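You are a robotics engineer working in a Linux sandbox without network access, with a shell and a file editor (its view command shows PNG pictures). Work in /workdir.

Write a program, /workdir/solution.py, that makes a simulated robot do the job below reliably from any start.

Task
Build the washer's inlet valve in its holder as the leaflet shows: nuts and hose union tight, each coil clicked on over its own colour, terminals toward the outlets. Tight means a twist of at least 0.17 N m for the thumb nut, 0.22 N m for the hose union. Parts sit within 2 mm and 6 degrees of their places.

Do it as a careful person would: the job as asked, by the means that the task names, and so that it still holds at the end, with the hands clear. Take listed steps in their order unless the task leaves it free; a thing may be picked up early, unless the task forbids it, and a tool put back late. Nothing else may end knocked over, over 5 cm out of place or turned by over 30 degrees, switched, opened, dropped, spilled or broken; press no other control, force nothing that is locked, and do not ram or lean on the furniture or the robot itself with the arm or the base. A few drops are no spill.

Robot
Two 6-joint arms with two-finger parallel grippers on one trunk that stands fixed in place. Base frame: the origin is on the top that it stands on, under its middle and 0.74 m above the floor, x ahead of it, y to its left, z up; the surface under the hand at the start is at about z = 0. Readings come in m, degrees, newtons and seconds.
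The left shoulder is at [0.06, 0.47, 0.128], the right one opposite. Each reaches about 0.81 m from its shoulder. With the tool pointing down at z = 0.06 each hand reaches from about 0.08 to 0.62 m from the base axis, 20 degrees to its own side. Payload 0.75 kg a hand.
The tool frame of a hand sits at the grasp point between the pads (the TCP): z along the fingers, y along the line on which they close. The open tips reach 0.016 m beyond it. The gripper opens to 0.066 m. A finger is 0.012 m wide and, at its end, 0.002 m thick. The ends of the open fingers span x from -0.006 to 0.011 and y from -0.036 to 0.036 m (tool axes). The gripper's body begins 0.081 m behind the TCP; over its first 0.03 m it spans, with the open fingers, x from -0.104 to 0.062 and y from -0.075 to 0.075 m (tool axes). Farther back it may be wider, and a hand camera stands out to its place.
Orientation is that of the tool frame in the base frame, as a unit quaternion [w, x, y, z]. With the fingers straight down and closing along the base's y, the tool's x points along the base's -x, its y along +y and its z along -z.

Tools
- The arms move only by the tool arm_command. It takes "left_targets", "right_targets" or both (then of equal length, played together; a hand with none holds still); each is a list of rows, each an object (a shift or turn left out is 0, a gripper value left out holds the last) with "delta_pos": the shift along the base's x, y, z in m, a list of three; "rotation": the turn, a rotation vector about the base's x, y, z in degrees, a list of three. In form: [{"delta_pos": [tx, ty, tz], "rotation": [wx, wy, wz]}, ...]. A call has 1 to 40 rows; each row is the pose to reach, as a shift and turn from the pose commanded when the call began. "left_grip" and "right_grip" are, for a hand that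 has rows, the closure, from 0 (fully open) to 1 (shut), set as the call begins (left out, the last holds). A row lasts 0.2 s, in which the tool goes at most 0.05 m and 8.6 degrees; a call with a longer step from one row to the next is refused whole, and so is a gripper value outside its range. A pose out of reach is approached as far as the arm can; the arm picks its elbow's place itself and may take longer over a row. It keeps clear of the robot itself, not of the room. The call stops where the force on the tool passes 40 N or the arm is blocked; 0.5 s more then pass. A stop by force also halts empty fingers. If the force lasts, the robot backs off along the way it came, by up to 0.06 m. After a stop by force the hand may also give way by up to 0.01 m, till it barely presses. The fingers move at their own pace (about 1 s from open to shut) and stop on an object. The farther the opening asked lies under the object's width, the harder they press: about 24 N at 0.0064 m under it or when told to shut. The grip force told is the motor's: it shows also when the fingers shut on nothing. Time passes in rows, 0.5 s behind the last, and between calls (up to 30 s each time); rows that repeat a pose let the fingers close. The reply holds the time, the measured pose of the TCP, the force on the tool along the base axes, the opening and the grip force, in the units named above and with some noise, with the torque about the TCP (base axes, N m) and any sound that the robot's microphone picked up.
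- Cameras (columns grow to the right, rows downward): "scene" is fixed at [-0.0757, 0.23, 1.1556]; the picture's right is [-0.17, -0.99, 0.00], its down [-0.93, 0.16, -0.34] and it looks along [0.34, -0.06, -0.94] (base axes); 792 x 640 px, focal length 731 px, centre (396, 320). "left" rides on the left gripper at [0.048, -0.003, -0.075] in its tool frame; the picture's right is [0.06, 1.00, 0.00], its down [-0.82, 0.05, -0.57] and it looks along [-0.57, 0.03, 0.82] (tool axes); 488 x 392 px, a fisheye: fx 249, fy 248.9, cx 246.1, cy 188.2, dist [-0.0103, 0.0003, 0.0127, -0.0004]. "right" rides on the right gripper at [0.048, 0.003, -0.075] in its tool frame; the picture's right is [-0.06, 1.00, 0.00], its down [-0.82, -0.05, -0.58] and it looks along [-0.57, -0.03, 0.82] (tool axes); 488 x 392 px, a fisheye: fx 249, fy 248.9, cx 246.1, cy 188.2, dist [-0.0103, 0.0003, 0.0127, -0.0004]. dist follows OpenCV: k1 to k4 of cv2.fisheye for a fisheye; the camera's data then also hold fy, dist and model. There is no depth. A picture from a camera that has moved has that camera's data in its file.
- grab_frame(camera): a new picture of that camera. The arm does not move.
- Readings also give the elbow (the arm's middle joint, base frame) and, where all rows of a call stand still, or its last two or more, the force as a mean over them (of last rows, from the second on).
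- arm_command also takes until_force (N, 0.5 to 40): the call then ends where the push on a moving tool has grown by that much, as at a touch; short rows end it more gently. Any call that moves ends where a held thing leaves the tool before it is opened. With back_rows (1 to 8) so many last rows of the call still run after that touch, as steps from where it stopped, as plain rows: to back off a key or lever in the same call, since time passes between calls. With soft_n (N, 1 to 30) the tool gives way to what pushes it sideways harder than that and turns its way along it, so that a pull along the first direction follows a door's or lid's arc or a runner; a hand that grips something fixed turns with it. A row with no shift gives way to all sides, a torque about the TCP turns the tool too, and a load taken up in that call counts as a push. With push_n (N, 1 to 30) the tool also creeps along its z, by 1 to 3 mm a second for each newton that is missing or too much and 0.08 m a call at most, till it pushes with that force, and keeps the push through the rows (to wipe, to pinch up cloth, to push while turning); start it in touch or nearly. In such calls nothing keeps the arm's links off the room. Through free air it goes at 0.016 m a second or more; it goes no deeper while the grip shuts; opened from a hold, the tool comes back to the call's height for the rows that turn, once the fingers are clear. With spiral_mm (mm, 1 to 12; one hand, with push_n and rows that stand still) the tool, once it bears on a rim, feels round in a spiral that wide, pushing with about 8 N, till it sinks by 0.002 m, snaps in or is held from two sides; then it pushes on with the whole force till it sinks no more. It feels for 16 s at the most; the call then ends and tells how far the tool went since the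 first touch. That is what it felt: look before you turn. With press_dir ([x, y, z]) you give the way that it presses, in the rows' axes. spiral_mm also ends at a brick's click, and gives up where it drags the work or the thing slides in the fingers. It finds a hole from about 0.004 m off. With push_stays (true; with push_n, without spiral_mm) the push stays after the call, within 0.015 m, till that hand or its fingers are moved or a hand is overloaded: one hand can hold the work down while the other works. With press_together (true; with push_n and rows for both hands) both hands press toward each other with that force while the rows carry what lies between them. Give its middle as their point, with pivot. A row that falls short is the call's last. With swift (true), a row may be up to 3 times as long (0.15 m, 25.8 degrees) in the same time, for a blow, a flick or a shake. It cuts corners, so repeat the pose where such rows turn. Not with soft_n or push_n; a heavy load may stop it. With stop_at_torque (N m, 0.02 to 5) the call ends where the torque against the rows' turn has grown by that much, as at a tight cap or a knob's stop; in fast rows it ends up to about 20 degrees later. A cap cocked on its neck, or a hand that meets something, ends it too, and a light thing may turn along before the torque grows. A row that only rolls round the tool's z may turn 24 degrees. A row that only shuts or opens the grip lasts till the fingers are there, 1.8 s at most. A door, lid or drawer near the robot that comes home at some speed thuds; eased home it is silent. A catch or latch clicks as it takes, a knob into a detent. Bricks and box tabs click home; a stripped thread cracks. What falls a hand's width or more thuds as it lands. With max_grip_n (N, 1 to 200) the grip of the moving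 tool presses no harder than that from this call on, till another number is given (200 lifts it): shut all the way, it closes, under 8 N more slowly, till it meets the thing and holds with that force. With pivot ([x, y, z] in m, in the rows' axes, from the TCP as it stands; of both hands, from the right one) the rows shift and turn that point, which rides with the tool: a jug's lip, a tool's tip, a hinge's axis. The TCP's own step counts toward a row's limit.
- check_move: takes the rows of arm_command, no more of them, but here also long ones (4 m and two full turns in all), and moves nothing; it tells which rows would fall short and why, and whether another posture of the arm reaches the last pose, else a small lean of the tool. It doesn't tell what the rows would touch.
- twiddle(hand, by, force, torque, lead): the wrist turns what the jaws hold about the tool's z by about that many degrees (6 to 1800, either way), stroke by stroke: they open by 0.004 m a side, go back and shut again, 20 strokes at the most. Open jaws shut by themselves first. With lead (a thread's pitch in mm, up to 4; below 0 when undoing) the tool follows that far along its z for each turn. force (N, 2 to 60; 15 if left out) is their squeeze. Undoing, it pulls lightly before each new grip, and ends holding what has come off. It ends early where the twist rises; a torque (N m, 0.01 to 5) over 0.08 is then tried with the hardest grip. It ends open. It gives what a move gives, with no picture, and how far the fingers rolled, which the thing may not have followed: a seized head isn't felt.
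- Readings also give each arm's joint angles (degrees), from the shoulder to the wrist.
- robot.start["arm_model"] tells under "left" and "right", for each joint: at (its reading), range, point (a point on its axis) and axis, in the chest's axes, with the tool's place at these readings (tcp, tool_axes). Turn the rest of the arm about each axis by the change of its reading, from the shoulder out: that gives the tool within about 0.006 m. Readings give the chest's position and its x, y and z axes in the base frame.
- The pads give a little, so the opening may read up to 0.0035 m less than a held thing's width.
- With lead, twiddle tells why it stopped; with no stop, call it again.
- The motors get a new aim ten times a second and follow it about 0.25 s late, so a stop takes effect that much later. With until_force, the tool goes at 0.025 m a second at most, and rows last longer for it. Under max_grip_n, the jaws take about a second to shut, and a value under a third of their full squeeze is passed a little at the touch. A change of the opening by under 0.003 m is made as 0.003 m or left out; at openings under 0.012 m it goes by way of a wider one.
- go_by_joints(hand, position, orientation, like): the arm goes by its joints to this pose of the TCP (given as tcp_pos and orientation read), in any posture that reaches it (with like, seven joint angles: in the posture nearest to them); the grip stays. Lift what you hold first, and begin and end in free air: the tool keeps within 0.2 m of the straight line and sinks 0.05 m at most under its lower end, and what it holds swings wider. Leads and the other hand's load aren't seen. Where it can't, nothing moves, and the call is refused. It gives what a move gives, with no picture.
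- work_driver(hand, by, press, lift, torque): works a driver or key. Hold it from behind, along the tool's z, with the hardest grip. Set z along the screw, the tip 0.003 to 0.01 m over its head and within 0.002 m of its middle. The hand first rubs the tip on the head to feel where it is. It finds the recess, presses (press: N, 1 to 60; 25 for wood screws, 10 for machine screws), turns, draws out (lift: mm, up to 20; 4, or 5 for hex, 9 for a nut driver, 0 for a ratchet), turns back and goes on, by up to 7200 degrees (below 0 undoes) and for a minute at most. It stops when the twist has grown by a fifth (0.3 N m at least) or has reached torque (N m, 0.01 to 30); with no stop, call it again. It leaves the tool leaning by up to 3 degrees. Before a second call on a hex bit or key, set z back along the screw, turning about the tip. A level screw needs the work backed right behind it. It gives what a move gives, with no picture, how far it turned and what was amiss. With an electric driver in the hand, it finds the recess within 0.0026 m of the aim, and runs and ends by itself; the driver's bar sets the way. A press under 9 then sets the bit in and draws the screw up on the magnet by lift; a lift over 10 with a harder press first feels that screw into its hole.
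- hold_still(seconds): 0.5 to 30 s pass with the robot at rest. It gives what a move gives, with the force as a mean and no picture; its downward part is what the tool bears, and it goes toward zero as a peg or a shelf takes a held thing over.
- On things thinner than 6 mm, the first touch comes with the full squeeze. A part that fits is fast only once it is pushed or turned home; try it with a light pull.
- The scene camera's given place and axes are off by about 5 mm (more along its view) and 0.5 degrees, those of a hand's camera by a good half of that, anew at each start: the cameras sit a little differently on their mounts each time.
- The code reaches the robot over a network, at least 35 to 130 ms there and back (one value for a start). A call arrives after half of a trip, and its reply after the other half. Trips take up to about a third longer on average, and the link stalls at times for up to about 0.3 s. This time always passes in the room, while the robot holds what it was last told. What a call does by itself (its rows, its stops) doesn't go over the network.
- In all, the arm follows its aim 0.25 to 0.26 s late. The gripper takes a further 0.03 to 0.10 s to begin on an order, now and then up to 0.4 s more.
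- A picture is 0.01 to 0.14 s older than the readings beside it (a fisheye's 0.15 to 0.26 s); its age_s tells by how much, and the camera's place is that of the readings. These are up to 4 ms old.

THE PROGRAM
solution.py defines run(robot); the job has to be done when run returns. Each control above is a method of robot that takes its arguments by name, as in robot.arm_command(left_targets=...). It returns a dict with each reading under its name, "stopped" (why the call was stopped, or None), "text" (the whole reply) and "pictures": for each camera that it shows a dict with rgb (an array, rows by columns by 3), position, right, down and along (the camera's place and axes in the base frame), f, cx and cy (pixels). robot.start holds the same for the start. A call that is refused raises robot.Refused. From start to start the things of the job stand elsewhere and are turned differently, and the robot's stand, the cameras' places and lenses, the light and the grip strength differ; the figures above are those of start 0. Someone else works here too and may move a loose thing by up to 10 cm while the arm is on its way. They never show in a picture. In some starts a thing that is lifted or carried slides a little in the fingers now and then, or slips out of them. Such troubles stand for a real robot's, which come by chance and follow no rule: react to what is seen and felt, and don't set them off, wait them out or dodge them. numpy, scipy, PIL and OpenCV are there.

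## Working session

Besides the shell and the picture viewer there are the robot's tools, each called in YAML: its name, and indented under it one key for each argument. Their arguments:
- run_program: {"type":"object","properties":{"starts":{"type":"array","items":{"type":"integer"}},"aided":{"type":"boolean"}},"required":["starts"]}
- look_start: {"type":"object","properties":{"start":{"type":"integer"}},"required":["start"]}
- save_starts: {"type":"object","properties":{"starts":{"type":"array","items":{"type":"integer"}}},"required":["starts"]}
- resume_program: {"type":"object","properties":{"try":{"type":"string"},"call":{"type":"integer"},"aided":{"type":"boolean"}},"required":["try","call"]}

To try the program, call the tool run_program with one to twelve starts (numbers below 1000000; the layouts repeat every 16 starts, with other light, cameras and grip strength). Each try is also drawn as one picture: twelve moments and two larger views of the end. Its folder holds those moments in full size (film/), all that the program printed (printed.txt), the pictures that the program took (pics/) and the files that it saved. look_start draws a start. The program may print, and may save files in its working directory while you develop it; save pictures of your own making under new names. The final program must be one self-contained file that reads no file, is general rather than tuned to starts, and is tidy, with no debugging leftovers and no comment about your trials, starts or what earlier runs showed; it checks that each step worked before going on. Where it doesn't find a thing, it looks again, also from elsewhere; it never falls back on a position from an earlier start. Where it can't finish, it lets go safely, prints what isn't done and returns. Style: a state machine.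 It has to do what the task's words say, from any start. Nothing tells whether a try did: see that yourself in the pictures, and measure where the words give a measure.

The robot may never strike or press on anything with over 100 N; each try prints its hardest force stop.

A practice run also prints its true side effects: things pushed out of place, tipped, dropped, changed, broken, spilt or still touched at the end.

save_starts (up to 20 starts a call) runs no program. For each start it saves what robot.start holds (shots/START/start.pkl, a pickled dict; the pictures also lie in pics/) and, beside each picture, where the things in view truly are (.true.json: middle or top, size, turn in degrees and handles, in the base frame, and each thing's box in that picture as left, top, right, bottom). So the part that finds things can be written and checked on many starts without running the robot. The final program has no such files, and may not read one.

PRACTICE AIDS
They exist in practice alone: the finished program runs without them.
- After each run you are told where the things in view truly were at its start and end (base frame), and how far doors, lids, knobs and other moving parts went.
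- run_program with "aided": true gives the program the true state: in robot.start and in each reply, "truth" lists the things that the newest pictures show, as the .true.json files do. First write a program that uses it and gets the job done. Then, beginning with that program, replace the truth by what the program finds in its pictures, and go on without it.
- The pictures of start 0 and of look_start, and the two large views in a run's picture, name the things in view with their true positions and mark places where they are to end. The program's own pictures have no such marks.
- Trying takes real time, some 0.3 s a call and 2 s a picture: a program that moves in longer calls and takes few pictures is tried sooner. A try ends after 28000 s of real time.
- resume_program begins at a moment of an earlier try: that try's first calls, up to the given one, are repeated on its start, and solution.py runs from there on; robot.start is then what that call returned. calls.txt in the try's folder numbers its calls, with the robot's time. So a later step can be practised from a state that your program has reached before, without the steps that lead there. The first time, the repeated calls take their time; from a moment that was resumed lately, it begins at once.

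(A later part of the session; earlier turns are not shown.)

```bash
cd /workdir && ls && wc -l src/*.py && cat mk.sh
```

```text
__pycache__
an.py
an5.py
ba.py
ba10.pkl
cal0.pkl
cal10.pkl
ck.py
close.pkl
dev.py
ed.py
ef.py
ef2.py
ef3.py
ef4.py
errfit.py
exp
geo.py
gm.py
ih.py
kin.py
mk.sh
mont.py
mount0.pkl
off.py
pics
plot.py
rm.py
runs
sc.py
sfm.py
sfm0.pkl
sfm1.pkl
shots
show.py
solution.py
src
start0
sv.py
t.py
t2.py
t3.py
t4.py
t5.py
t6.py
t7.py
t8.py
tr.py
v
   76 src/a_head.py
  110 src/b_shapes.py
   77 src/c_view.py
  330 src/d_arm.py
  142 src/e_calib.py
  104 src/f_kinds.py
  149 src/g_see.py
  133 src/h_room.py
   42 src/i_steps.py
   53 src/j_find.py
  488 src/k_job.py
    4 src/z_run.py
 1708 total
#!/bin/bash
cd /workdir
if [ "$1" = final ]; then cat src/*.py | grep -v "# DEV" > solution.py; else (cat src/*.py | sed 's/^def run(robot)/def main(robot)/'; cat exp/rec.py "$@") > solution.py; fi
python3 -m py_compile solution.py
python3 -c "import runpy; runpy.run_path(\"solution.py\")"
```

```bash
cd /workdir && cat src/k_job.py
```

```text
# ---------------------------------------------------------------- the job

# Poses round each shoulder: radius, azimuth, height, heading from the azimuth, pitch.
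SURVEY = {
    "left": [(.45, -60, .14, 0, -20), (.5, -60, .14, -120, -20), (.4, -60, .14, -40, -20), (.4, -60, .1, 80, -20),
             (.5, -75, .14, 80, -20), (.45, -70, .08, 40, 0), (.3, -75, .14, -120, -20), (.3, -80, .09, 0, 25),
             (.25, -90, .14, 40, -20), (.2, -105, .14, 40, -20), (.25, -60, .09, -60, 0), (.35, -45, .1, 40, 25),
             (.3, -45, .14, -40, -20), (.25, -30, .14, -80, -20), (.25, -15, .14, -120, -20),
             (.25, -15, .14, -80, -20), (.25, -15, .14, 120, -20), (.25, -30, .14, 120, -20)],
    "right": [(.45, 45, .14, 40, -20), (.5, 45, .1, 40, -20), (.5, 30, .1, 40, -20), (.4, 30, .09, 40, 25),
              (.45, 30, .1, 0, -20), (.45, 45, .1, 0, -20), (.5, 45, .1, -40, -20), (.5, 45, .14, -120, -20),
              (.55, 60, .09, 0, 25), (.5, 75, .14, -80, -20), (.45, 75, .14, -120, -20), (.3, 75, .14, -120, -20),
              (.2, 75, .14, -80, -20), (.25, 75, .14, 0, -20), (.32, 80, .14, 0, -20), (.35, 55, .09, 60, 0),
              (.3, 35, .12, -40, 0)]}
PARK = {"left": (.24, -35, .2, 0, 0), "right": (.24, 20, .2, 0, 0)}
TABLE = np.array([(-0.03, -0.45), (0.66, 0.54)])
STOCK = ((HOLDER, 1, 0), (BODY, 1, 0), (PLATE, 1, 14), (RACK, 1, 0), (SEAL, 1, 22), (COIL, 3, 0), (UNION, 1, 0),
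         (NUT, 2, 0), (TUBE, 3, 0), (DIAPHRAGM, 3, 0), (STRAINER, 1, 0), (PLUNGER, 3, 5))   # count, height (mm)
RACK_HOLES = [Pose((side * x * MM, 0, 5 * MM)) for x in (-15.3, 24.7, 64.7) for side in (-1, 1)]
FINGERTIPS = Pose(16.5 * MM * EZ)               # on the wrist's axis
PADS = Pose(np.array([3.7, 0, 16.5]) * MM)      # between the middles of the tips
IN_HAND = np.array([1.5 * MM, 0.2 * MM, 2 * MM, 0.3 * DEG, 3 * DEG, 0.3 * DEG])     # along the tool's axes
IN_POCKET = np.array([1 * MM, 1 * MM, 0.1 * MM, 0.03 * DEG, 0.03 * DEG, 0.5 * DEG])
IN_SEAT = np.array([1 * MM, 1 * MM, 3 * MM, 4 * DEG, 4 * DEG, 3 * DEG])
FEELERS = MM * np.array([0 * EX, 0 * EX, EX, -EX, EY, -EY, 2 * EX, -2 * EX])      # how to aim off, try by try


def round_shoulder(arm, radius, azimuth, z, heading, pitch):
    place = arm.shoulder[:2] + radius * np.array([np.cos(azimuth * DEG), np.sin(azimuth * DEG)])
    return Pose(np.r_[place, z], hand_axes((azimuth + heading) * DEG, pitch * DEG))


class Job:
    """A state machine: each state is a method that returns the next one, or raises Trouble."""

    PATIENCE = 9        # troubles that one step may meet

    def __init__(self, robot):
        self.robot = robot
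        self.arms = [Arm(robot, side) for side in ("left", "right")]
        self.arm = self.arms[0]             # the one that works; the other is parked
        self.room, self.built, self.todo = Room(), [], list(STEPS)
        self.calibration_views, self.surveys = [], 0
        self.troubles = self.misses = 0     # in this step: all troubles, and the times it did not go in
        self.thing = self.held = None       # the thing being put in, and its pose in the tool's frame

    def run(self):
        state = self.begin
        while state:
            checkpoint(self, state)  # DEV
            try:
                state = state()
            except (Trouble, self.robot.Refused) as trouble:
                print("%s: %s" % (self.todo[0].name if self.todo else "end", trouble))
                self.troubles += 1
                state = self.after_trouble(state)

    def after_trouble(self, state):
        if state == self.finish:
            return None
        if state == self.give_up:
            return self.finish
        if self.troubles > self.PATIENCE:
            return self.give_up
        if state in (self.screw, self.screw_again):
            return self.screw_again
        return state if state in (self.tamp, self.survey) else self.recover

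    # ------------------------------------------------------------ moving about

    def use(self, arm):
        if arm is not self.arm:
            self.park()
            arm.read(self.arm.reply)
            self.arm = arm

    def nearer_arm(self, point):
        return min(self.arms, key=lambda arm: arm.radius(point))

    def park(self):
        self.travel(round_shoulder(self.arm, *PARK[self.arm.side]))

    @property
    def skyline(self):
        """The height of the tallest thing."""
        return max([0.05] + [thing.top for thing in self.built])

    @property
    def hang(self):
        """How far the hand or its load reaches under the TCP."""
        return max(20 * MM, -(self.arm.pose.R @ self.held.p)[2]) if self.held else 20 * MM

    def travel(self, goal, opening=None):
        """Goes to a pose over the top of everything."""
        arm, height = self.arm, self.skyline + 28 * MM + self.hang
        arm.move(*arm.way_up(arm.pose, height), *arm.way_up(goal, height)[::-1], goal, opening=opening)

    def rise(self, top):
        """Draws the hand and its load slowly up till they are clear of that height."""
        self.arm.move(*self.arm.way_up(self.arm.pose, top + 6 * MM + self.hang), pace=0.008)

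    def look_from(self, places):
        """Views from those of these poses round the shoulder that the arm can take."""
        arm, views = self.arm, []
        for radius, azimuth, z, heading, pitch in places:
            pose = round_shoulder(arm, radius, azimuth, max(z, self.skyline + 0.05) if self.built else z, heading, pitch)
            if arm.posture(pose) is not None:
                (arm.move if views else self.travel)(pose, opening=arm.WIDEST)
                views.append(arm.view())
        return views

    def look_round(self, point, spread):
        """Views of a place from four sides."""
        self.use(self.nearer_arm(point))
        arm = self.arm
        radius, azimuth = np.clip(arm.radius(point), 0.2 + spread, 0.5 - spread), arm.azimuth(point)
        return self.look_from([(radius + spread * out, (azimuth + spread * side / radius) / DEG, 0.12, heading, -20)
                               for out, side, heading in ((0, 1, -100), (-1, 0, -30), (1, 0, 30), (0, -1, 100))])

    # ------------------------------------------------------------ finding the things

    def begin(self):
        self.arm = self.arms[1]
        self.use(self.arms[0])
        return self.survey

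    def survey(self):
        """Looks all over the table, from other places each time; the first views also calibrate the arms."""
        change = np.array([-0.01, 4, 0, 12, 0]) * (0, 1, -1)[self.surveys % 3]
        self.surveys += 1
        views = []
        for arm in sorted(self.arms, key=lambda arm: arm is not self.arm):
            self.use(arm)
            views += self.look_from(SURVEY[arm.side] + change)
        if not self.room.things:
            self.calibration_views += views
            if min(calibrate(self.arms, self.calibration_views)) < 150:
                raise Trouble("the hands' views of the table do not agree")
        self.calibration_views = []
        complete = self.take_stock(views, TABLE)
        self.room.map_table(views)
        return self.choose if complete or self.surveys > 1 else self.survey

    def search(self):
        """Looks for a thing round the place where it was last."""
        if self.thing:
            place, self.thing = self.thing.pose.p, None
            if self.take_stock(self.look_round(place, 0.06), place[:2] + [[-0.17], [0.17]], place):
                return self.choose
        self.troubles += 3
        return self.survey

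    def take_stock(self, views, window, middle=None):
        """Forgets the loose things that the views no longer show, adds the missing ones; tells whether all are known."""
        room, maps = self.room, EdgeMaps(views, *window)
        for thing in list(room.things):
            if thing not in self.built and thing.kind not in (HOLDER, STAND) and (
                    middle is None or np.linalg.norm(thing.pose.p - middle) < 0.08):
                room.things.remove(thing)
                seen = seen_in(views, thing, room.things)
                if seen.support > 0.38 and coloured_like(seen.kind, seen.colour):
                    room.things.append(seen)
                else: say("forgot", seen)  # DEV
        for kind, count, usual in STOCK:
            for z in (usual, 0, 12) if self.surveys > 1 or middle is not None else (usual,):
                missing = count - len(room.of_kind(kind))
                if missing and kind is PLUNGER and z == usual:
                    candidates = [(0, rack.pose @ hole) for rack in room.of_kind(RACK) for hole in RACK_HOLES]
                elif missing:
                    candidates = maps.candidates(kind, z * MM, missing + (2 if kind.period else 8))
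                found = find(kind, candidates, views, missing, room.things) if missing else []
                room.things += found + [Thing(STAND, plate.pose.raised(-z * MM)) for plate in found if kind is PLATE and z == usual]
                if found: say("found", *found)  # DEV
        return all(len(room.of_kind(kind)) == count for kind, count, _ in STOCK)

    # ------------------------------------------------------------ fetching

    def choose(self):
        """Picks the thing for the next step, the arm and the way to hold it."""
        if not self.todo:
            return self.finish
        self.step = step = self.todo[0]
        self.grip = grip = GRIPS[step.kind]
        loose = [thing for thing in self.room.of_kind(step.kind) if thing not in self.built
                 and (step.kind is not COIL or coil_colour(thing) == self.rings[BORES.index(round(step.seat.p[0] / MM))])]
        if not loose or not self.room.of_kind(HOLDER):
            raise Trouble("not found")
        goal, relayed = self.seat(), self.thing
        for thing in sorted(loose, key=lambda thing: (thing is not relayed, np.linalg.norm(thing.pose.p - goal.p))):
            self.thing, found = thing, [route for arm in self.arms for route in routes(arm, self.room, thing, goal, grip)]
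            if not any(route.cost < grip.detour or thing is relayed for route in found):
                found += relays(self.nearer_arm(thing.pose.p), self.nearer_arm(goal.p), self.room, thing, goal, grip)
            if found:
                break
        else:
            raise Trouble("no hand can bring it from where it is")
        self.route = min(found, key=lambda route: route.cost + route.relay)
        self.turned = goal.inverse @ self.route.goal
        say("==", step.name, self.route.arm.side, self.route.cost, "relay" * self.route.relay, "r", self.route.arm.radius(self.route.start.p), self.route.arm.radius(self.route.goal.p), "lean", heading_and_lean(self.route.hold.R)[1][:2] / DEG)  # DEV
        return self.take

    def seat(self):
        if self.step.kind is BODY:
            return self.room.of_kind(HOLDER)[0].pose @ BODY_IN_HOLDER
        return self.built[0].pose @ self.step.seat

    def holding(self):
        arm, grip = self.arm, self.grip
        return arm.squeeze > 2.5 and (grip.shut - 1 * MM if grip.shut else grip.width - 5 * MM) < arm.opening < grip.width + 2 * MM

    @property
    def load_kind(self):
        """The load's shape in the fingers; the soft things, which are not squeezed all the way, give."""
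        share = min((self.arm.opening + 1 * MM) / self.grip.width, 1) if self.grip.shut else 1
        return self.thing.kind.squashed(share)

    def take(self):
        route, thing, grip = self.route, self.thing, self.grip
        self.use(route.arm)
        arm, kind, blockers = self.arm, thing.kind, thing.neighbours(self.room.things)
        self.travel((route.start @ route.hold).raised(kind.height - grip.span[0] + 8 * MM), grip.width + 2 * PICK_GAP)
        seen = fit(kind, route.start, [arm.view()], blockers=blockers)
        say("look", seen, route.start.way_to(seen.pose))  # DEV
        if seen.support < 0.33:
            raise Trouble("it is no longer where it was")
        thing.pose = seen.pose
        tool = seen.pose @ route.hold
        arm.move(tool, pace=0.012)
        arm.settle(tool, side=0.8 * MM, height=0.8 * MM, yaw=(1 if kind.period else 5) * DEG)
        arm.grip(grip.shut)
        view = arm.view()
        if not self.holding():
            raise Trouble("the fingers did not get it")
        gripped = best_fit(self.load_kind, [seen.pose.moved(x * MM * tool.R[:, 0]) for x in (0, -1.5, 1.5)], [view],
                           blockers=blockers)
        self.held = view.tool.inverse @ (gripped if gripped.support > 0.3 else seen).pose
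        self.held_look = self.load_in(view, self.held, (0,), blockers).pose
        say("gripped", arm.tries, arm.opening, arm.squeeze, gripped.support, route.hold.inverse.way_to(self.held), self.held.way_to(self.held_look))  # DEV
        arm.move(arm.pose.raised(0.02), pace=0.008)
        return self.carry

    def load_in(self, view, held, slides, blockers=()):
        """The load in the tool's frame, as this view alone shows it."""
        seen = best_fit(self.load_kind, [(view.tool @ held).raised(-slide * MM) for slide in slides], [view], IN_HAND,
                        blockers=blockers, axes=view.tool.R)
        return Thing(seen.kind, view.tool.inverse @ seen.pose, seen.support)

    def look_at_load(self):
        """Makes sure that the load is still there, and follows it where it has slid; gives the view."""
        view = self.arm.view()
        if not self.holding():
            raise Trouble("it slipped out of the fingers")
        seen = self.load_in(view, self.held_look, (0, 3, 6))
        slid = self.held_look.way_to(seen.pose)
        say("in hand", seen.support, self.arm.opening, slid)  # DEV
        if seen.support > 0.35 and np.abs(slid[[0, 2, 4]] / (1.5 * MM, 2.5 * MM, 3 * DEG)).max() > 1:
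            self.held, self.held_look = self.held.moved(slid[:3], slid[3:]), seen.pose
            say("SLID")  # DEV
        return view

    def carry(self):
        arm, route = self.arm, self.route
        self.look_at_load()  # DEV
        if route.relay:
            self.travel(route.goal.raised(10 * MM) @ self.held.inverse)
            self.look_at_load()
            return self.set_down
        self.travel((self.seat() @ self.turned).raised(self.step.entry + 10 * MM) @ self.held.inverse)
        view = self.look_at_load()
        if self.built:
            body, load = self.built[0], Thing(self.thing.kind, view.tool @ self.held)
            seen = fit(BODY, body.pose, [view], IN_POCKET, (2, 1.5, 1.5), [load] + self.built[1:])
            say("body", seen.support, body.pose.way_to(seen.pose))  # DEV
            if seen.support > 0.25:
                body.pose = seen.pose
        return self.put_in

    # ------------------------------------------------------------ putting in

    def height_over(self, seat):
        return (self.arm.pose @ self.held).p[2] - seat.p[2]

    def lower(self, seat):
        """Feeds the load down toward a seat till it is there or bears on something; tells how far above it it is."""
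        arm = self.arm
        while self.height_over(seat) > -0.5 * MM:
            before = self.height_over(seat)
            arm.move(seat.raised(max(before - 7 * MM, -2 * MM)) @ self.held.inverse, pace=0.004, free=False)
            if before - self.height_over(seat) < 2 * MM:
                arm.dip(3 * MM)
                if before - self.height_over(seat) < 2 * MM:
                    break
        say("down", seat.way_to(arm.pose @ self.held), arm.force)  # DEV
        return self.height_over(seat)

    def enter(self, aim, level):
        """Lines the load up just over the height at which it meets a guide, and dips it in."""
        arm = self.arm
        arm.move(aim.raised(level + 3 * MM) @ self.held.inverse, pace=0.005, free=level == self.step.entry)
        arm.settle(aim.raised(level), self.held, 0.45 * MM, 1.7 * MM, (0.4 if self.thing.kind.period else 5) * DEG, 3 * MM)
        say("hover", arm.tries, aim.way_to(arm.pose @ self.held))  # DEV
        arm.dip(self.height_over(aim) - level + 3 * MM)
        say("dip", aim.way_to(arm.pose @ self.held), arm.force)  # DEV

    def release(self):
        arm = self.arm
        top = max(self.skyline, (arm.pose @ self.held).p[2] + self.thing.kind.height) if self.held else self.skyline
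        arm.relax(max(self.grip.width + 2 * PLACE_GAP, arm.opening))
        self.held = None
        self.rise(top)

    def set_down(self):
        """Leaves the load on the table, for the other hand."""
        thing, goal = self.thing, self.route.goal
        self.lower(goal)
        self.release()
        seen = fit(thing.kind, goal, [self.arm.view()], reaches=(8, 6, 4, 3, 2, 1.5))
        say("relayed", seen, goal.way_to(seen.pose))  # DEV
        thing.pose = seen.pose
        if seen.support < 0.33:
            raise Trouble("it is not where it was set down")
        return self.choose

    def put_in(self):
        """Enters the load; where it bears on a rim, lifts it a little and tries again beside."""
        arm, step = self.arm, self.step
        seat, level = self.seat() @ self.turned, step.entry
        arm.clicked = False
        for _ in range(4):
            aim = seat.moved(hand_axes(heading_and_lean(arm.pose.R)[0]) @ FEELERS[self.misses % len(FEELERS)])
            self.enter(aim, level)
            left = self.lower(aim.raised(step.rest))
            if left < 3 * MM:
                return self.screw if step.kind in THREADS else self.press if step.kind is COIL else self.let_go
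            level = step.entry if step.rest + left > step.entry - 2 * MM else step.rest + left
            self.misses += 1
        raise Trouble("it does not go in")

    def regrip(self, angle, height, spot=FINGERTIPS):
        """Opens, rolls back to an angle and takes hold again, with that spot of the tool that far above the seat."""
        arm = self.arm
        if arm.opening < self.grip.width + PLACE_GAP:
            arm.relax(self.grip.width + 2 * PLACE_GAP)
        arm.send(arm.rolled(angle, 22 * DEG))
        tips = Pose(self.seat().p + height * EZ, hand_axes(heading_and_lean(arm.pose.R)[0]))
        if np.linalg.norm((arm.pose @ spot).p - tips.p) > 7 * MM:
            raise Trouble("the hand is pushed off")
        arm.settle(tips, spot, 0.9 * MM, 1.2 * MM, 8 * DEG)
        arm.grip(0)
        say("regrip", arm.tries, ((arm.pose @ spot).p - self.seat().p) * 1000, arm.opening)  # DEV
        if not self.holding():
            raise Trouble("the fingers did not get it")

    def screw(self):
        """Turns a nut or the union down stroke by stroke, till it meets its seat and comes tight."""
        arm, grip, rise = self.arm, self.grip, self.step.rest
        pitch, tight = THREADS[self.thing.kind]
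        self.thing.pose, self.held = self.seat() @ self.turned, None
        arm.relax(grip.width + 2 * PLACE_GAP)
        first, last = arm.roll_range()
        for _ in range(int(2 * np.pi * (rise / pitch + 4) / (last - first))):
            self.regrip(first, grip.span[0] + rise)
            before = arm.joints[5]
            met = arm.twist(last, 12 * DEG, 0.6 * tight)
            rise = max(rise - pitch * abs(arm.joints[5] - before) / (2 * np.pi), 0)
            say("stroke", met, (arm.joints[5] - before) / DEG, ((arm.pose @ FINGERTIPS).p - self.seat().p) * 1000, arm.opening, arm.torque)  # DEV
            if met and self.tighten(first, min(rise, 1 * MM), tight):
                return self.let_go
        raise Trouble("it does not come tight")

    def tighten(self, first, rise, tight):
        """Short strokes, each from a fresh grip, till two have met more than the twist asked for; tells whether they did."""
        arm, met = self.arm, 0
        for start in first + np.arange(7) * 7 * DEG:
            self.regrip(start, self.grip.span[0] + rise, PADS)
            met += arm.twist(start + 30 * DEG, 5 * DEG, tight + 0.05)
            say("tighten", met, (arm.chain.screw * arm.joints[5] - start) / DEG, ((arm.pose @ PADS).p - self.seat().p) * 1000, arm.opening, arm.torque, arm.reply["stopped"])  # DEV
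            if met == 2:
                return True
        return False

    def screw_again(self):
        """Brings the open hand up, and down again round the thing in its seat."""
        if self.arm.pose.p[2] < self.skyline + 30 * MM:
            self.release()
        self.use(self.route.arm)
        tool = self.thing.pose.raised(self.step.rest) @ self.route.hold
        above = tool.raised(self.thing.kind.height)
        self.travel(above, self.grip.width + 2 * PLACE_GAP)
        self.arm.settle(above, height=2 * MM, yaw=5 * DEG)
        self.arm.move(tool, pace=0.005)
        return self.screw

    def press(self):
        """Pushes a coil till it clicks."""
        arm = self.arm
        if not arm.clicked:
            arm.push(arm.pose, 33)
        say("press", arm.clicked, self.seat().way_to(arm.pose @ self.held))  # DEV
        if arm.clicked:
            return self.let_go
        self.let_go()
        return self.tamp

    def tamp(self):
        """Presses on a thing from above with the fingertips."""
        self.use(self.route.arm)
        arm, thing = self.arm, self.thing
        opening, height = np.array(STRADDLE[thing.kind]) * MM
        tool = Pose(thing.pose.p + height * EZ, (thing.pose @ self.route.hold).R) @ PADS.inverse
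        self.travel(tool.raised(self.step.entry + 4 * MM), opening)
        arm.settle(tool.raised(self.step.entry + 2 * MM), height=2 * MM)
        if thing.kind is COIL:
            arm.move(tool.raised(6 * MM), pace=0.005)
            arm.settle(tool.raised(6 * MM), height=2 * MM)
        arm.clicked = False
        arm.push(tool, 33 if thing.kind is COIL else 8)
        say("tamped", arm.clicked, tool.way_to(arm.pose))  # DEV
        self.rise(self.skyline)
        if thing.kind is COIL and not arm.clicked:
            raise Trouble("it does not click")
        return self.check

    def let_go(self):
        self.thing.pose = self.seat() @ self.turned
        self.release()
        return self.check

    def check(self):
        """Looks whether the thing sits in its seat; from more sides where one view leaves a doubt."""
        thing, seat, kind = self.thing, self.thing.pose, self.thing.kind
        self.arm.grip(0.05)
        views, blockers = [self.arm.view()], thing.neighbours(self.room.things)
        for more in (kind is BODY, True):
            if more:
                views += self.look_round(seat.p, 0.04)
            seen = best_fit(kind, [seat.raised(z * MM) for z in (0, 4, 8, 12)], views, IN_SEAT, blockers=blockers)
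            off = seat.way_to(seen.pose)
            say("placed", seen.support, off)  # DEV
            if seen.support > 0.3 and np.abs(off[:5] / np.r_[2 * MM, 2 * MM, 2.5 * MM, 6 * DEG, 6 * DEG]).max() < 1:
                break
        else:
            if seen.support < 0.25:
                raise Trouble("it is not in its seat")
            print("%s: it does not sit right" % self.step.name)
            self.troubles += 1
            if self.troubles > self.PATIENCE:
                return self.give_up
            return self.screw_again if kind in THREADS else self.tamp if self.troubles % 3 else self.choose
        if kind is BODY:
            thing.pose = fit(BODY, seat, views, blockers=blockers).pose
            self.rings = ring_colours(thing, views)
            say("rings", self.rings)  # DEV
        self.built.append(thing)
        self.todo.pop(0)
        self.thing, self.troubles, self.misses = None, 0, 0
        return self.choose

    # ------------------------------------------------------------ when things go wrong, and the end

    def recover(self):
        """Comes up from where the hand is; goes on with its load, or looks for the thing again."""
        arm = self.arm
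        if self.held and self.holding():
            self.rise((arm.pose @ self.held).p[2] + self.step.entry)
            return self.carry
        if self.held:
            self.thing.pose = upright(*(arm.pose @ self.held).p[:2])
        if self.thing:
            self.release()
        return self.search

    def give_up(self):
        """Takes a load back to where it came from."""
        if self.held and self.holding():
            self.rise(self.skyline)
            self.travel(self.route.start.raised(20 * MM) @ self.held.inverse)
            self.lower(self.route.start)
        if self.thing:
            self.release()
        return self.finish

    def finish(self):
        print("Not done: " + ", ".join(step.name for step in self.todo) if self.todo else "The valve is built.")
        self.park()
        return None
```

```bash
cd /workdir && cat src/a_head.py src/d_arm.py
```

```text
"""Builds the washer's inlet valve in its holder."""
import copy
import re
from functools import cached_property

import cv2
import numpy as np
from scipy.spatial.transform import Rotation

MM = 1e-3
DEG = np.pi / 180
EX, EY, EZ = np.eye(3)


# ---------------------------------------------------------------- geometry

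def turn(vector):
    """Rotation matrix of a rotation vector in radians."""
    return cv2.Rodrigues(np.asarray(vector, float))[0]


def turn_vector(matrix):
    return Rotation.from_matrix(matrix).as_rotvec()


def squared_up(matrix):
    u, _, v = np.linalg.svd(matrix)
    return u @ v


def unit(vector):
    return vector / np.linalg.norm(vector, axis=-1, keepdims=True)


def wrapped(angle, period=2 * np.pi):
    return (angle + period / 2) % period - period / 2


class Pose:
    """A place and its axes; a @ b chains poses, a(points) maps points out of the frame."""

    def __init__(self, p=(0, 0, 0), R=None):
        self.p = np.array(p, float)
        self.R = np.eye(3) if R is None else np.array(R, float)

    def __matmul__(self, other):
        return Pose(self.p + self.R @ other.p, self.R @ other.R)

    def __call__(self, points):
        return np.asarray(points) @ self.R.T + self.p

    @property
    def inverse(self):
        return Pose(-self.R.T @ self.p, self.R.T)

    @property
    def yaw(self):
        return np.arctan2(self.R[1, 0], self.R[0, 0])

    @property
    def tilt(self):
        return np.arccos(np.clip(self.R[2, 2], -1, 1))

    def moved(self, shift=(0, 0, 0), rotation=(0, 0, 0)):
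        """Shifted, and turned about its own origin, along the outer axes."""
        return Pose(self.p + shift, turn(rotation) @ self.R)

    def raised(self, height):
        return Pose(self.p + height * EZ, self.R)

    def way_to(self, other):
        return np.r_[other.p - self.p, turn_vector(other.R @ self.R.T)]


def upright(x, y, z=0.0, yaw=0.0):
    return Pose((x, y, z), turn(yaw * EZ))


# ---------------------------------------------------------------- arms

class Trouble(Exception):
    """A step did not work out."""


class OutOfReach(Trouble):
    pass


POINTING_DOWN = np.diag([-1.0, 1.0, -1.0])


def hand_axes(yaw, pitch=0.0):
    """Fingers down with the camera looking along the heading yaw; pitch swings the tips that way."""
    return turn(yaw * EZ) @ turn(-pitch * EY) @ POINTING_DOWN


def heading_and_lean(axes):
    swing = np.cross(-EZ, axes[:, 2])
    lean = swing / np.sinc(np.arccos(np.clip(-axes[2, 2], -1, 1)) / np.pi)
    return Pose(R=turn(-lean) @ axes @ POINTING_DOWN).yaw, lean


def as_row(way):
    return {"delta_pos": way[:3].tolist(), "rotation": np.degrees(way[3:]).tolist()}


class Chain:
    """The kinematics of an arm's six moving joints."""

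    def __init__(self, model, chest):
        self.used = [i for i, (low, high) in enumerate(model["range"]) if high > low]
        self.start = np.radians(model["at"])[self.used]
        self.limits = np.radians(model["range"])[self.used]
        self.points = chest(np.array(model["point"])[self.used])
        self.axes = unit(np.array(model["axis"], float)[self.used]) @ chest.R.T
        self.tool = chest @ Pose(model["tcp"], squared_up(np.array(model["tool_axes"]).T))
        self.screw = np.sign(self.axes[5] @ self.tool.R[:, 2])      # the way in which the last joint drives a screw in
        self.points[5], self.axes[5] = self.tool.p, self.screw * self.tool.R[:, 2]

    def corrected(self, offsets, shift, lean):
        """The same arm with its joints reading low by offsets, and its foot shifted and leaning."""
        shoulder = Pose(self.points[1])
        foot = shoulder.moved(shift, lean) @ shoulder.inverse
        other = copy.copy(self)
        other.start, other.points = self.start - offsets, foot(self.points)
        other.axes, other.tool = self.axes @ foot.R.T, foot @ self.tool
        return other

    def links(self, joints):
        moved, points, axes = Pose(), [], []
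        for point, axis, angle in zip(self.points, self.axes, joints - self.start):
            points.append(moved(point))
            axes.append(moved.R @ axis)
            rotation = turn(axis * angle)
            moved = moved @ Pose(point - rotation @ point, rotation)
        return moved @ self.tool, np.array(points), np.array(axes)

    def pose(self, joints):
        return self.links(joints)[0]

    def jacobian(self, joints, held=Pose()):
        tool, points, axes = self.links(joints)
        pose = tool @ held
        return pose, np.vstack([np.cross(axes, pose.p - points).T, axes.T])

    def solve(self, goal, joints):
        for _ in range(25):
            pose, jacobian = self.jacobian(joints)
            way = pose.way_to(goal)
            if np.abs(way).max() < 1e-6:
                return joints
            step = np.linalg.solve(jacobian.T @ jacobian + 1e-7 * np.eye(6), jacobian.T @ way)
            joints = joints + step * min(1, 0.3 / np.abs(step).max())
        raise OutOfReach("a pose is out of reach")


class Arm:
    """One arm. Poses are true ones: the joints' offsets and friction are allowed for here."""

    BAND = np.array([0.22, 0.62, 0.36, 0.28, 0.33, 0.28]) * DEG     # lead at which friction lets a joint go
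    SAG = np.array([[0, 1.85, 1.2, 2, 2, 0], [0, 1, 0, 0, 0, 0]]) * DEG     # per metre of the hand's and elbow's lever
    WIDEST = 0.066
    ELBOW = np.array([20, 165]) * DEG

    def __init__(self, robot, side):
        start = robot.start
        self.robot, self.side = robot, side
        chest = Pose(start["chest position"], np.array(start["chest axes"]).T)
        self.chain = self.told = Chain(start["arm_model"][side], chest)
        self.shoulder = self.told.points[1]
        self.wrist = self.told.tool.inverse(self.told.points[4]) * EZ       # in the tool's frame
        straight = np.r_[self.told.start[:2], self.ELBOW[0], self.told.start[3:]]
        self.stretch = np.linalg.norm(self.told.pose(straight)(self.wrist) - self.shoulder)
        self.clicked = False
        self.read(start)
        self.mount = self.told_mount = self.pose.inverse @ camera_pose(start["pictures"][side])
        self.resync()
        self.aim = self.told.solve(Pose(self.told.pose(self.aim).p, POINTING_DOWN), self.aim)

    def read(self, reply):
        """Takes the joint angles that agree best with all of the readings."""
        joints = np.radians(reply[self.side + "_joint angles"])[self.chain.used]
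        w, x, y, z = reply[self.side + "_orientation"]
        told = Pose(reply[self.side + "_tcp_pos"], Rotation.from_quat([x, y, z, w]).as_matrix())
        pose, jacobian = self.told.jacobian(joints)
        weights = np.repeat([1 / (0.06 * MM), 1 / (0.06 * DEG)], 3)
        system = np.vstack([jacobian * weights[:, None], np.eye(6) / (0.035 * DEG)])
        self.joints = joints + np.linalg.lstsq(system, np.r_[pose.way_to(told) * weights, np.zeros(6)], rcond=None)[0]
        self.opening, self.squeeze, self.force, self.torque = (
            reply[self.side + name] for name in ("_opening", "_grasp_force", "_wrist_force", "_torque"))
        self.clicked |= bool(re.search("heard:.*(snap|click)", reply["text"]))
        self.reply = reply

    def resync(self):
        """Takes the commanded pose to be the one that holds the arm where it is."""
        self.extra = np.zeros(6)            # what the joints need hereabouts besides their sag
        self.aim = self.resting(self.joints)

    def resting(self, joints):
        """The aim at which the arm rests at these readings, with no load on its friction."""
        tool, points, axes = self.told.links(joints)
        hand, elbow = ((np.cross(weight - points, EZ) * axes).sum(1) for weight in (tool(-0.1 * EZ), points[2]))
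        return joints + hand * self.SAG[0] + elbow * self.SAG[1] + np.clip(self.extra, -1.6 * DEG, 1.6 * DEG)

    @property
    def pose(self):
        return self.chain.pose(self.joints)

    def azimuth(self, point):
        return np.arctan2(point[1] - self.shoulder[1], point[0] - self.shoulder[0])

    def radius(self, point):
        return np.hypot(*(point[:2] - self.shoulder[:2]))

    def view(self):
        """A picture of the hand's camera, taken once the arm has come to rest."""
        self.wait()
        return View(self.robot.grab_frame(camera=self.side)["pictures"][self.side], self)

    def grip(self, opening):
        """Brings the fingers to an opening, or onto what lies between them."""
        self.send([self.aim] * 2, opening)

    def relax(self, opening=None):
        """Stops pushing, and only then opens."""
        self.send(list(np.linspace(self.aim, self.resting(self.joints), 4)[1:]))
        if opening:
            self.grip(opening)

    def wait(self, seconds=0.5):
        self.read(self.robot.hold_still(seconds=seconds))

    def send(self, aims, opening=None, **options):
        """Plays these joint aims as rows; tells whether they ran to their end."""
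        for first in range(0, len(aims), 40):
            commanded = self.told.pose(self.aim)
            ways = [commanded.way_to(self.told.pose(aim)) for aim in aims[first:first + 40]]
            options[self.side + "_targets"] = [as_row(way) for way in ways]
            if opening is not None:
                options[self.side + "_grip"] = float(np.clip(1 - opening / self.WIDEST, 0, 1))
            self.read(self.robot.arm_command(**options))
            self.aim = aims[first + len(ways) - 1]
            if self.reply["stopped"] or "out of reach" in self.reply["text"]:
                self.resync()
                return False
        return True

    def polar(self, pose):
        heading, lean = heading_and_lean(pose.R)
        azimuth = self.azimuth(pose.p)
        return np.r_[self.radius(pose.p), azimuth, pose.p[2], wrapped(heading - azimuth), turn(-azimuth * EZ) @ lean]

    def unpolar(self, values):
        radius, azimuth, z, heading = values[:4]
        swing = turn(azimuth * EZ)
        place = np.r_[(self.shoulder + radius * swing[:, 0])[:2], z]
        return Pose(place, swing @ turn(values[4:]) @ hand_axes(heading))

    def plan(self, goals, pace=0.035):
        """Joint readings, one a row, on a way round the shoulder through these poses."""
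        joints, last, path = self.joints, self.pose, []
        for goal in goals:
            a, b = self.polar(last), self.polar(goal)
            length = np.linalg.norm([b[0] - a[0], max(a[0], b[0]) * (b[1] - a[1]), b[2] - a[2]])
            swing = abs(b[1] - a[1] + b[3] - a[3]) + np.linalg.norm(b[4:] - a[4:]) + 0.5 * abs(b[1] - a[1])
            count = int(max(length / pace, swing / (6.5 * DEG))) + 1
            for share in np.arange(1, count + 1) / count:
                joints = self.chain.solve(self.unpolar(a + share * (b - a)), joints)
                path.append(joints)
            path += [joints] * (goal is not goals[-1])      # a pause keeps the arm from cutting the corner
            last = goal
        if not self.allows(np.array(path), DEG):
            raise OutOfReach("a pose is beyond the joints' range")

    def posture(self, pose):
        """The joint readings at a pose, or None where it is out of reach."""
        joints = self.chain.start
        if np.linalg.norm(pose(self.wrist) - self.shoulder) > self.stretch:
            return None
        a, b = self.polar(self.chain.pose(joints)), self.polar(pose)
        try:
            for share in (0.5, 1):
                joints = self.chain.solve(self.unpolar(a + share * (b - a)), joints)
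        except OutOfReach:
            return None
        return joints if self.allows(joints, 6 * DEG) else None

    def way_up(self, pose, height):
        """Poses from this one up to a height: straight up as far as the arm reaches, then drawing in."""
        place, way = self.polar(pose), []
        for z in np.linspace(place[2], max(height, place[2]), 7)[1:]:
            below, place = place, np.r_[place[:2], z, place[3:]]
            for _ in range(int((z - below[2]) / (3 * MM))):
                if self.posture(self.unpolar(place)) is None:
                    place[0] += 3 * MM * np.sign(0.4 - place[0])
            if place[0] != below[0] and not way:
                way.append(below)
        return [self.unpolar(values) for values in way + [place]]

    def allows(self, joints, margin):
        low, high = self.chain.limits.T.copy()
        low[2], high[2] = self.ELBOW
        return bool(((joints > low + margin) & (joints < high - margin)).all())

    def clear_rows(self, aims):
        """Asks the robot how many of these aims the arm can follow without meeting the robot itself."""
        commanded = self.told.pose(self.aim)
        rows = [as_row(commanded.way_to(self.told.pose(aim))) for aim in aims]
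        short = re.search(r"fall short: rows? (\d+)", self.robot.check_move(**{self.side + "_targets": rows})["text"])
        return int(short[1]) - 2 if short else len(aims)

    def move(self, *goals, pace=0.035, opening=None, free=True):
        """Goes through these poses. free tells that nothing is touched, so that the arm can learn from its miss."""
        path = self.plan(goals, pace)
        before = path[-2] if len(path) > 1 else self.joints
        path = np.vstack([path[:-1], before + np.outer([0.6, 0.88, 1], path[-1] - before)])
        recent = path - np.vstack([np.tile(self.joints, (4, 1)), path])[:len(path)]
        way = np.clip(recent / (0.15 * DEG), -1, 1)
        self.extra *= np.exp(-np.linalg.norm((path[-1] - self.joints)[:5]) / (25 * DEG))
        aims = [self.resting(joints) + lead for joints, lead in zip(path, way * self.BAND)]
        if not self.send(aims + [aims[-1], self.resting(path[-1])], opening):
            raise Trouble("the %s arm was stopped: %s" % (self.side, self.reply["stopped"] or "out of reach"))
        if free:
            short = (path[-1] - self.joints) * (np.abs(way[-1]) > 0.9)
            self.extra, self.aim = self.extra + 0.6 * short, self.aim - 0.2 * short

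    def rolled(self, to, pace):
        """Aims that turn the last joint alone to an angle, which counts the way that drives a screw in."""
        goal = np.r_[self.aim[:5], self.chain.screw * to]
        return list(np.linspace(self.aim, goal, int(abs(goal[5] - self.aim[5]) / pace) + 2)[1:])

    def roll_range(self):
        """The angles between which the open hand can roll where it is."""
        self.send(self.rolled(0, 22 * DEG))
        ends = []
        for end in (-160 * DEG, 160 * DEG):
            aims = [self.aim] + self.rolled(end, 10 * DEG)
            ends.append(self.chain.screw * aims[max(self.clear_rows(aims[1:]), 0)][5])
        return ends

    def twist(self, to, pace, torque):
        """Rolls toward an angle; tells whether it met that torque on the way."""
        if self.send(self.rolled(to, pace), stop_at_torque=torque):
            return False
        if "torque" not in str(self.reply["stopped"]):
            raise Trouble("the %s hand was stopped: %s" % (self.side, self.reply["stopped"]))
        return True

    def nudge(self, change):
        """Shifts some joints by a little, while friction keeps the others where they are."""
        before, way = self.joints, np.sign(change)
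        rest = self.resting(before + change)
        self.send([rest + way * self.BAND / 2] * 2 + [rest])
        short = way * (before + change - self.joints)
        stuck = way * (self.joints - before) < 0.025 * DEG
        self.extra += way * np.where(stuck, np.maximum(0.5 * short, 0) + 0.07 * DEG, 0.5 * short)

    def dip(self, depth):
        """Lowers the hand by the shoulder alone, so that the other joints keep their places; it presses but lightly."""
        goal = self.joints - depth / self.chain.jacobian(self.joints)[1][2, 1] * np.eye(6)[1]
        way = np.sign(goal - self.joints)
        for more in (0.1 * DEG, 0.55 * DEG):
            short = way @ (goal - self.joints)
            if short > 0.2 * DEG:
                peak = self.resting(goal) + way * (self.BAND + more)
                self.send([peak - way * short * share for share in (0.6, 0.3, 0, 0)] + [peak - way * self.BAND])

    def push(self, pose, force):
        """Presses the tool down on a pose, harder and harder, till something clicks or it bears that force."""
        for lead in np.arange(pose.p[2] - self.pose.p[2] + 4 * MM, 2 * MM * force, 3 * MM):
            aim = self.resting(self.chain.solve(pose.raised(-lead), self.joints))
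            if not self.send([aim] * 2) or self.clicked or self.force[2] > force:
                break
        self.relax()

    def settle(self, goal, held=Pose(), side=0.6 * MM, height=1.0 * MM, yaw=1.0 * DEG, above=0.0):
        """Nudges till the frame held (in the tool's) lies about that near the goal, or else that far above it, on the
        arc along which the shoulder alone will lower it there."""
        scale = np.diag(1 / np.array([side, side, height, 0.9 * DEG, 0.9 * DEG, yaw]))
        for attempt in range(18):
            pose, jacobian = self.chain.jacobian(self.joints, held)
            arc = jacobian[:, 1] / jacobian[2, 1] * (above > 0)
            scale[:2, 2] = -arc[:2] / side
            error = scale @ (pose.way_to(goal) + above * arc)
            self.tries = attempt  # DEV
            if max(np.hypot(*error[:2]), abs(error[2]), np.hypot(*error[3:5]), abs(error[5])) < 1 + attempt / 20:
                break
            self.nudge(fewest_joints(scale @ jacobian, error))


def fewest_joints(jacobian, error):
    """A small joint change that brings a scaled error well under one, moving as few joints as it can."""
    def best(chosen):
        part = jacobian[:, chosen]
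        change = np.zeros(6)
        change[chosen] = np.linalg.solve(part.T @ part + np.eye(len(chosen)) / (2 * DEG) ** 2, part.T @ error)
        return np.linalg.norm(error - jacobian @ change), change

    chosen = list(range(6))
    while len(chosen) > 1:
        fewer = min(([j for j in chosen if j != drop] for drop in chosen), key=lambda rest: best(rest)[0])
        if best(fewer)[0] > 0.75:
            break
        chosen = fewer
    return best(chosen)[1]
```

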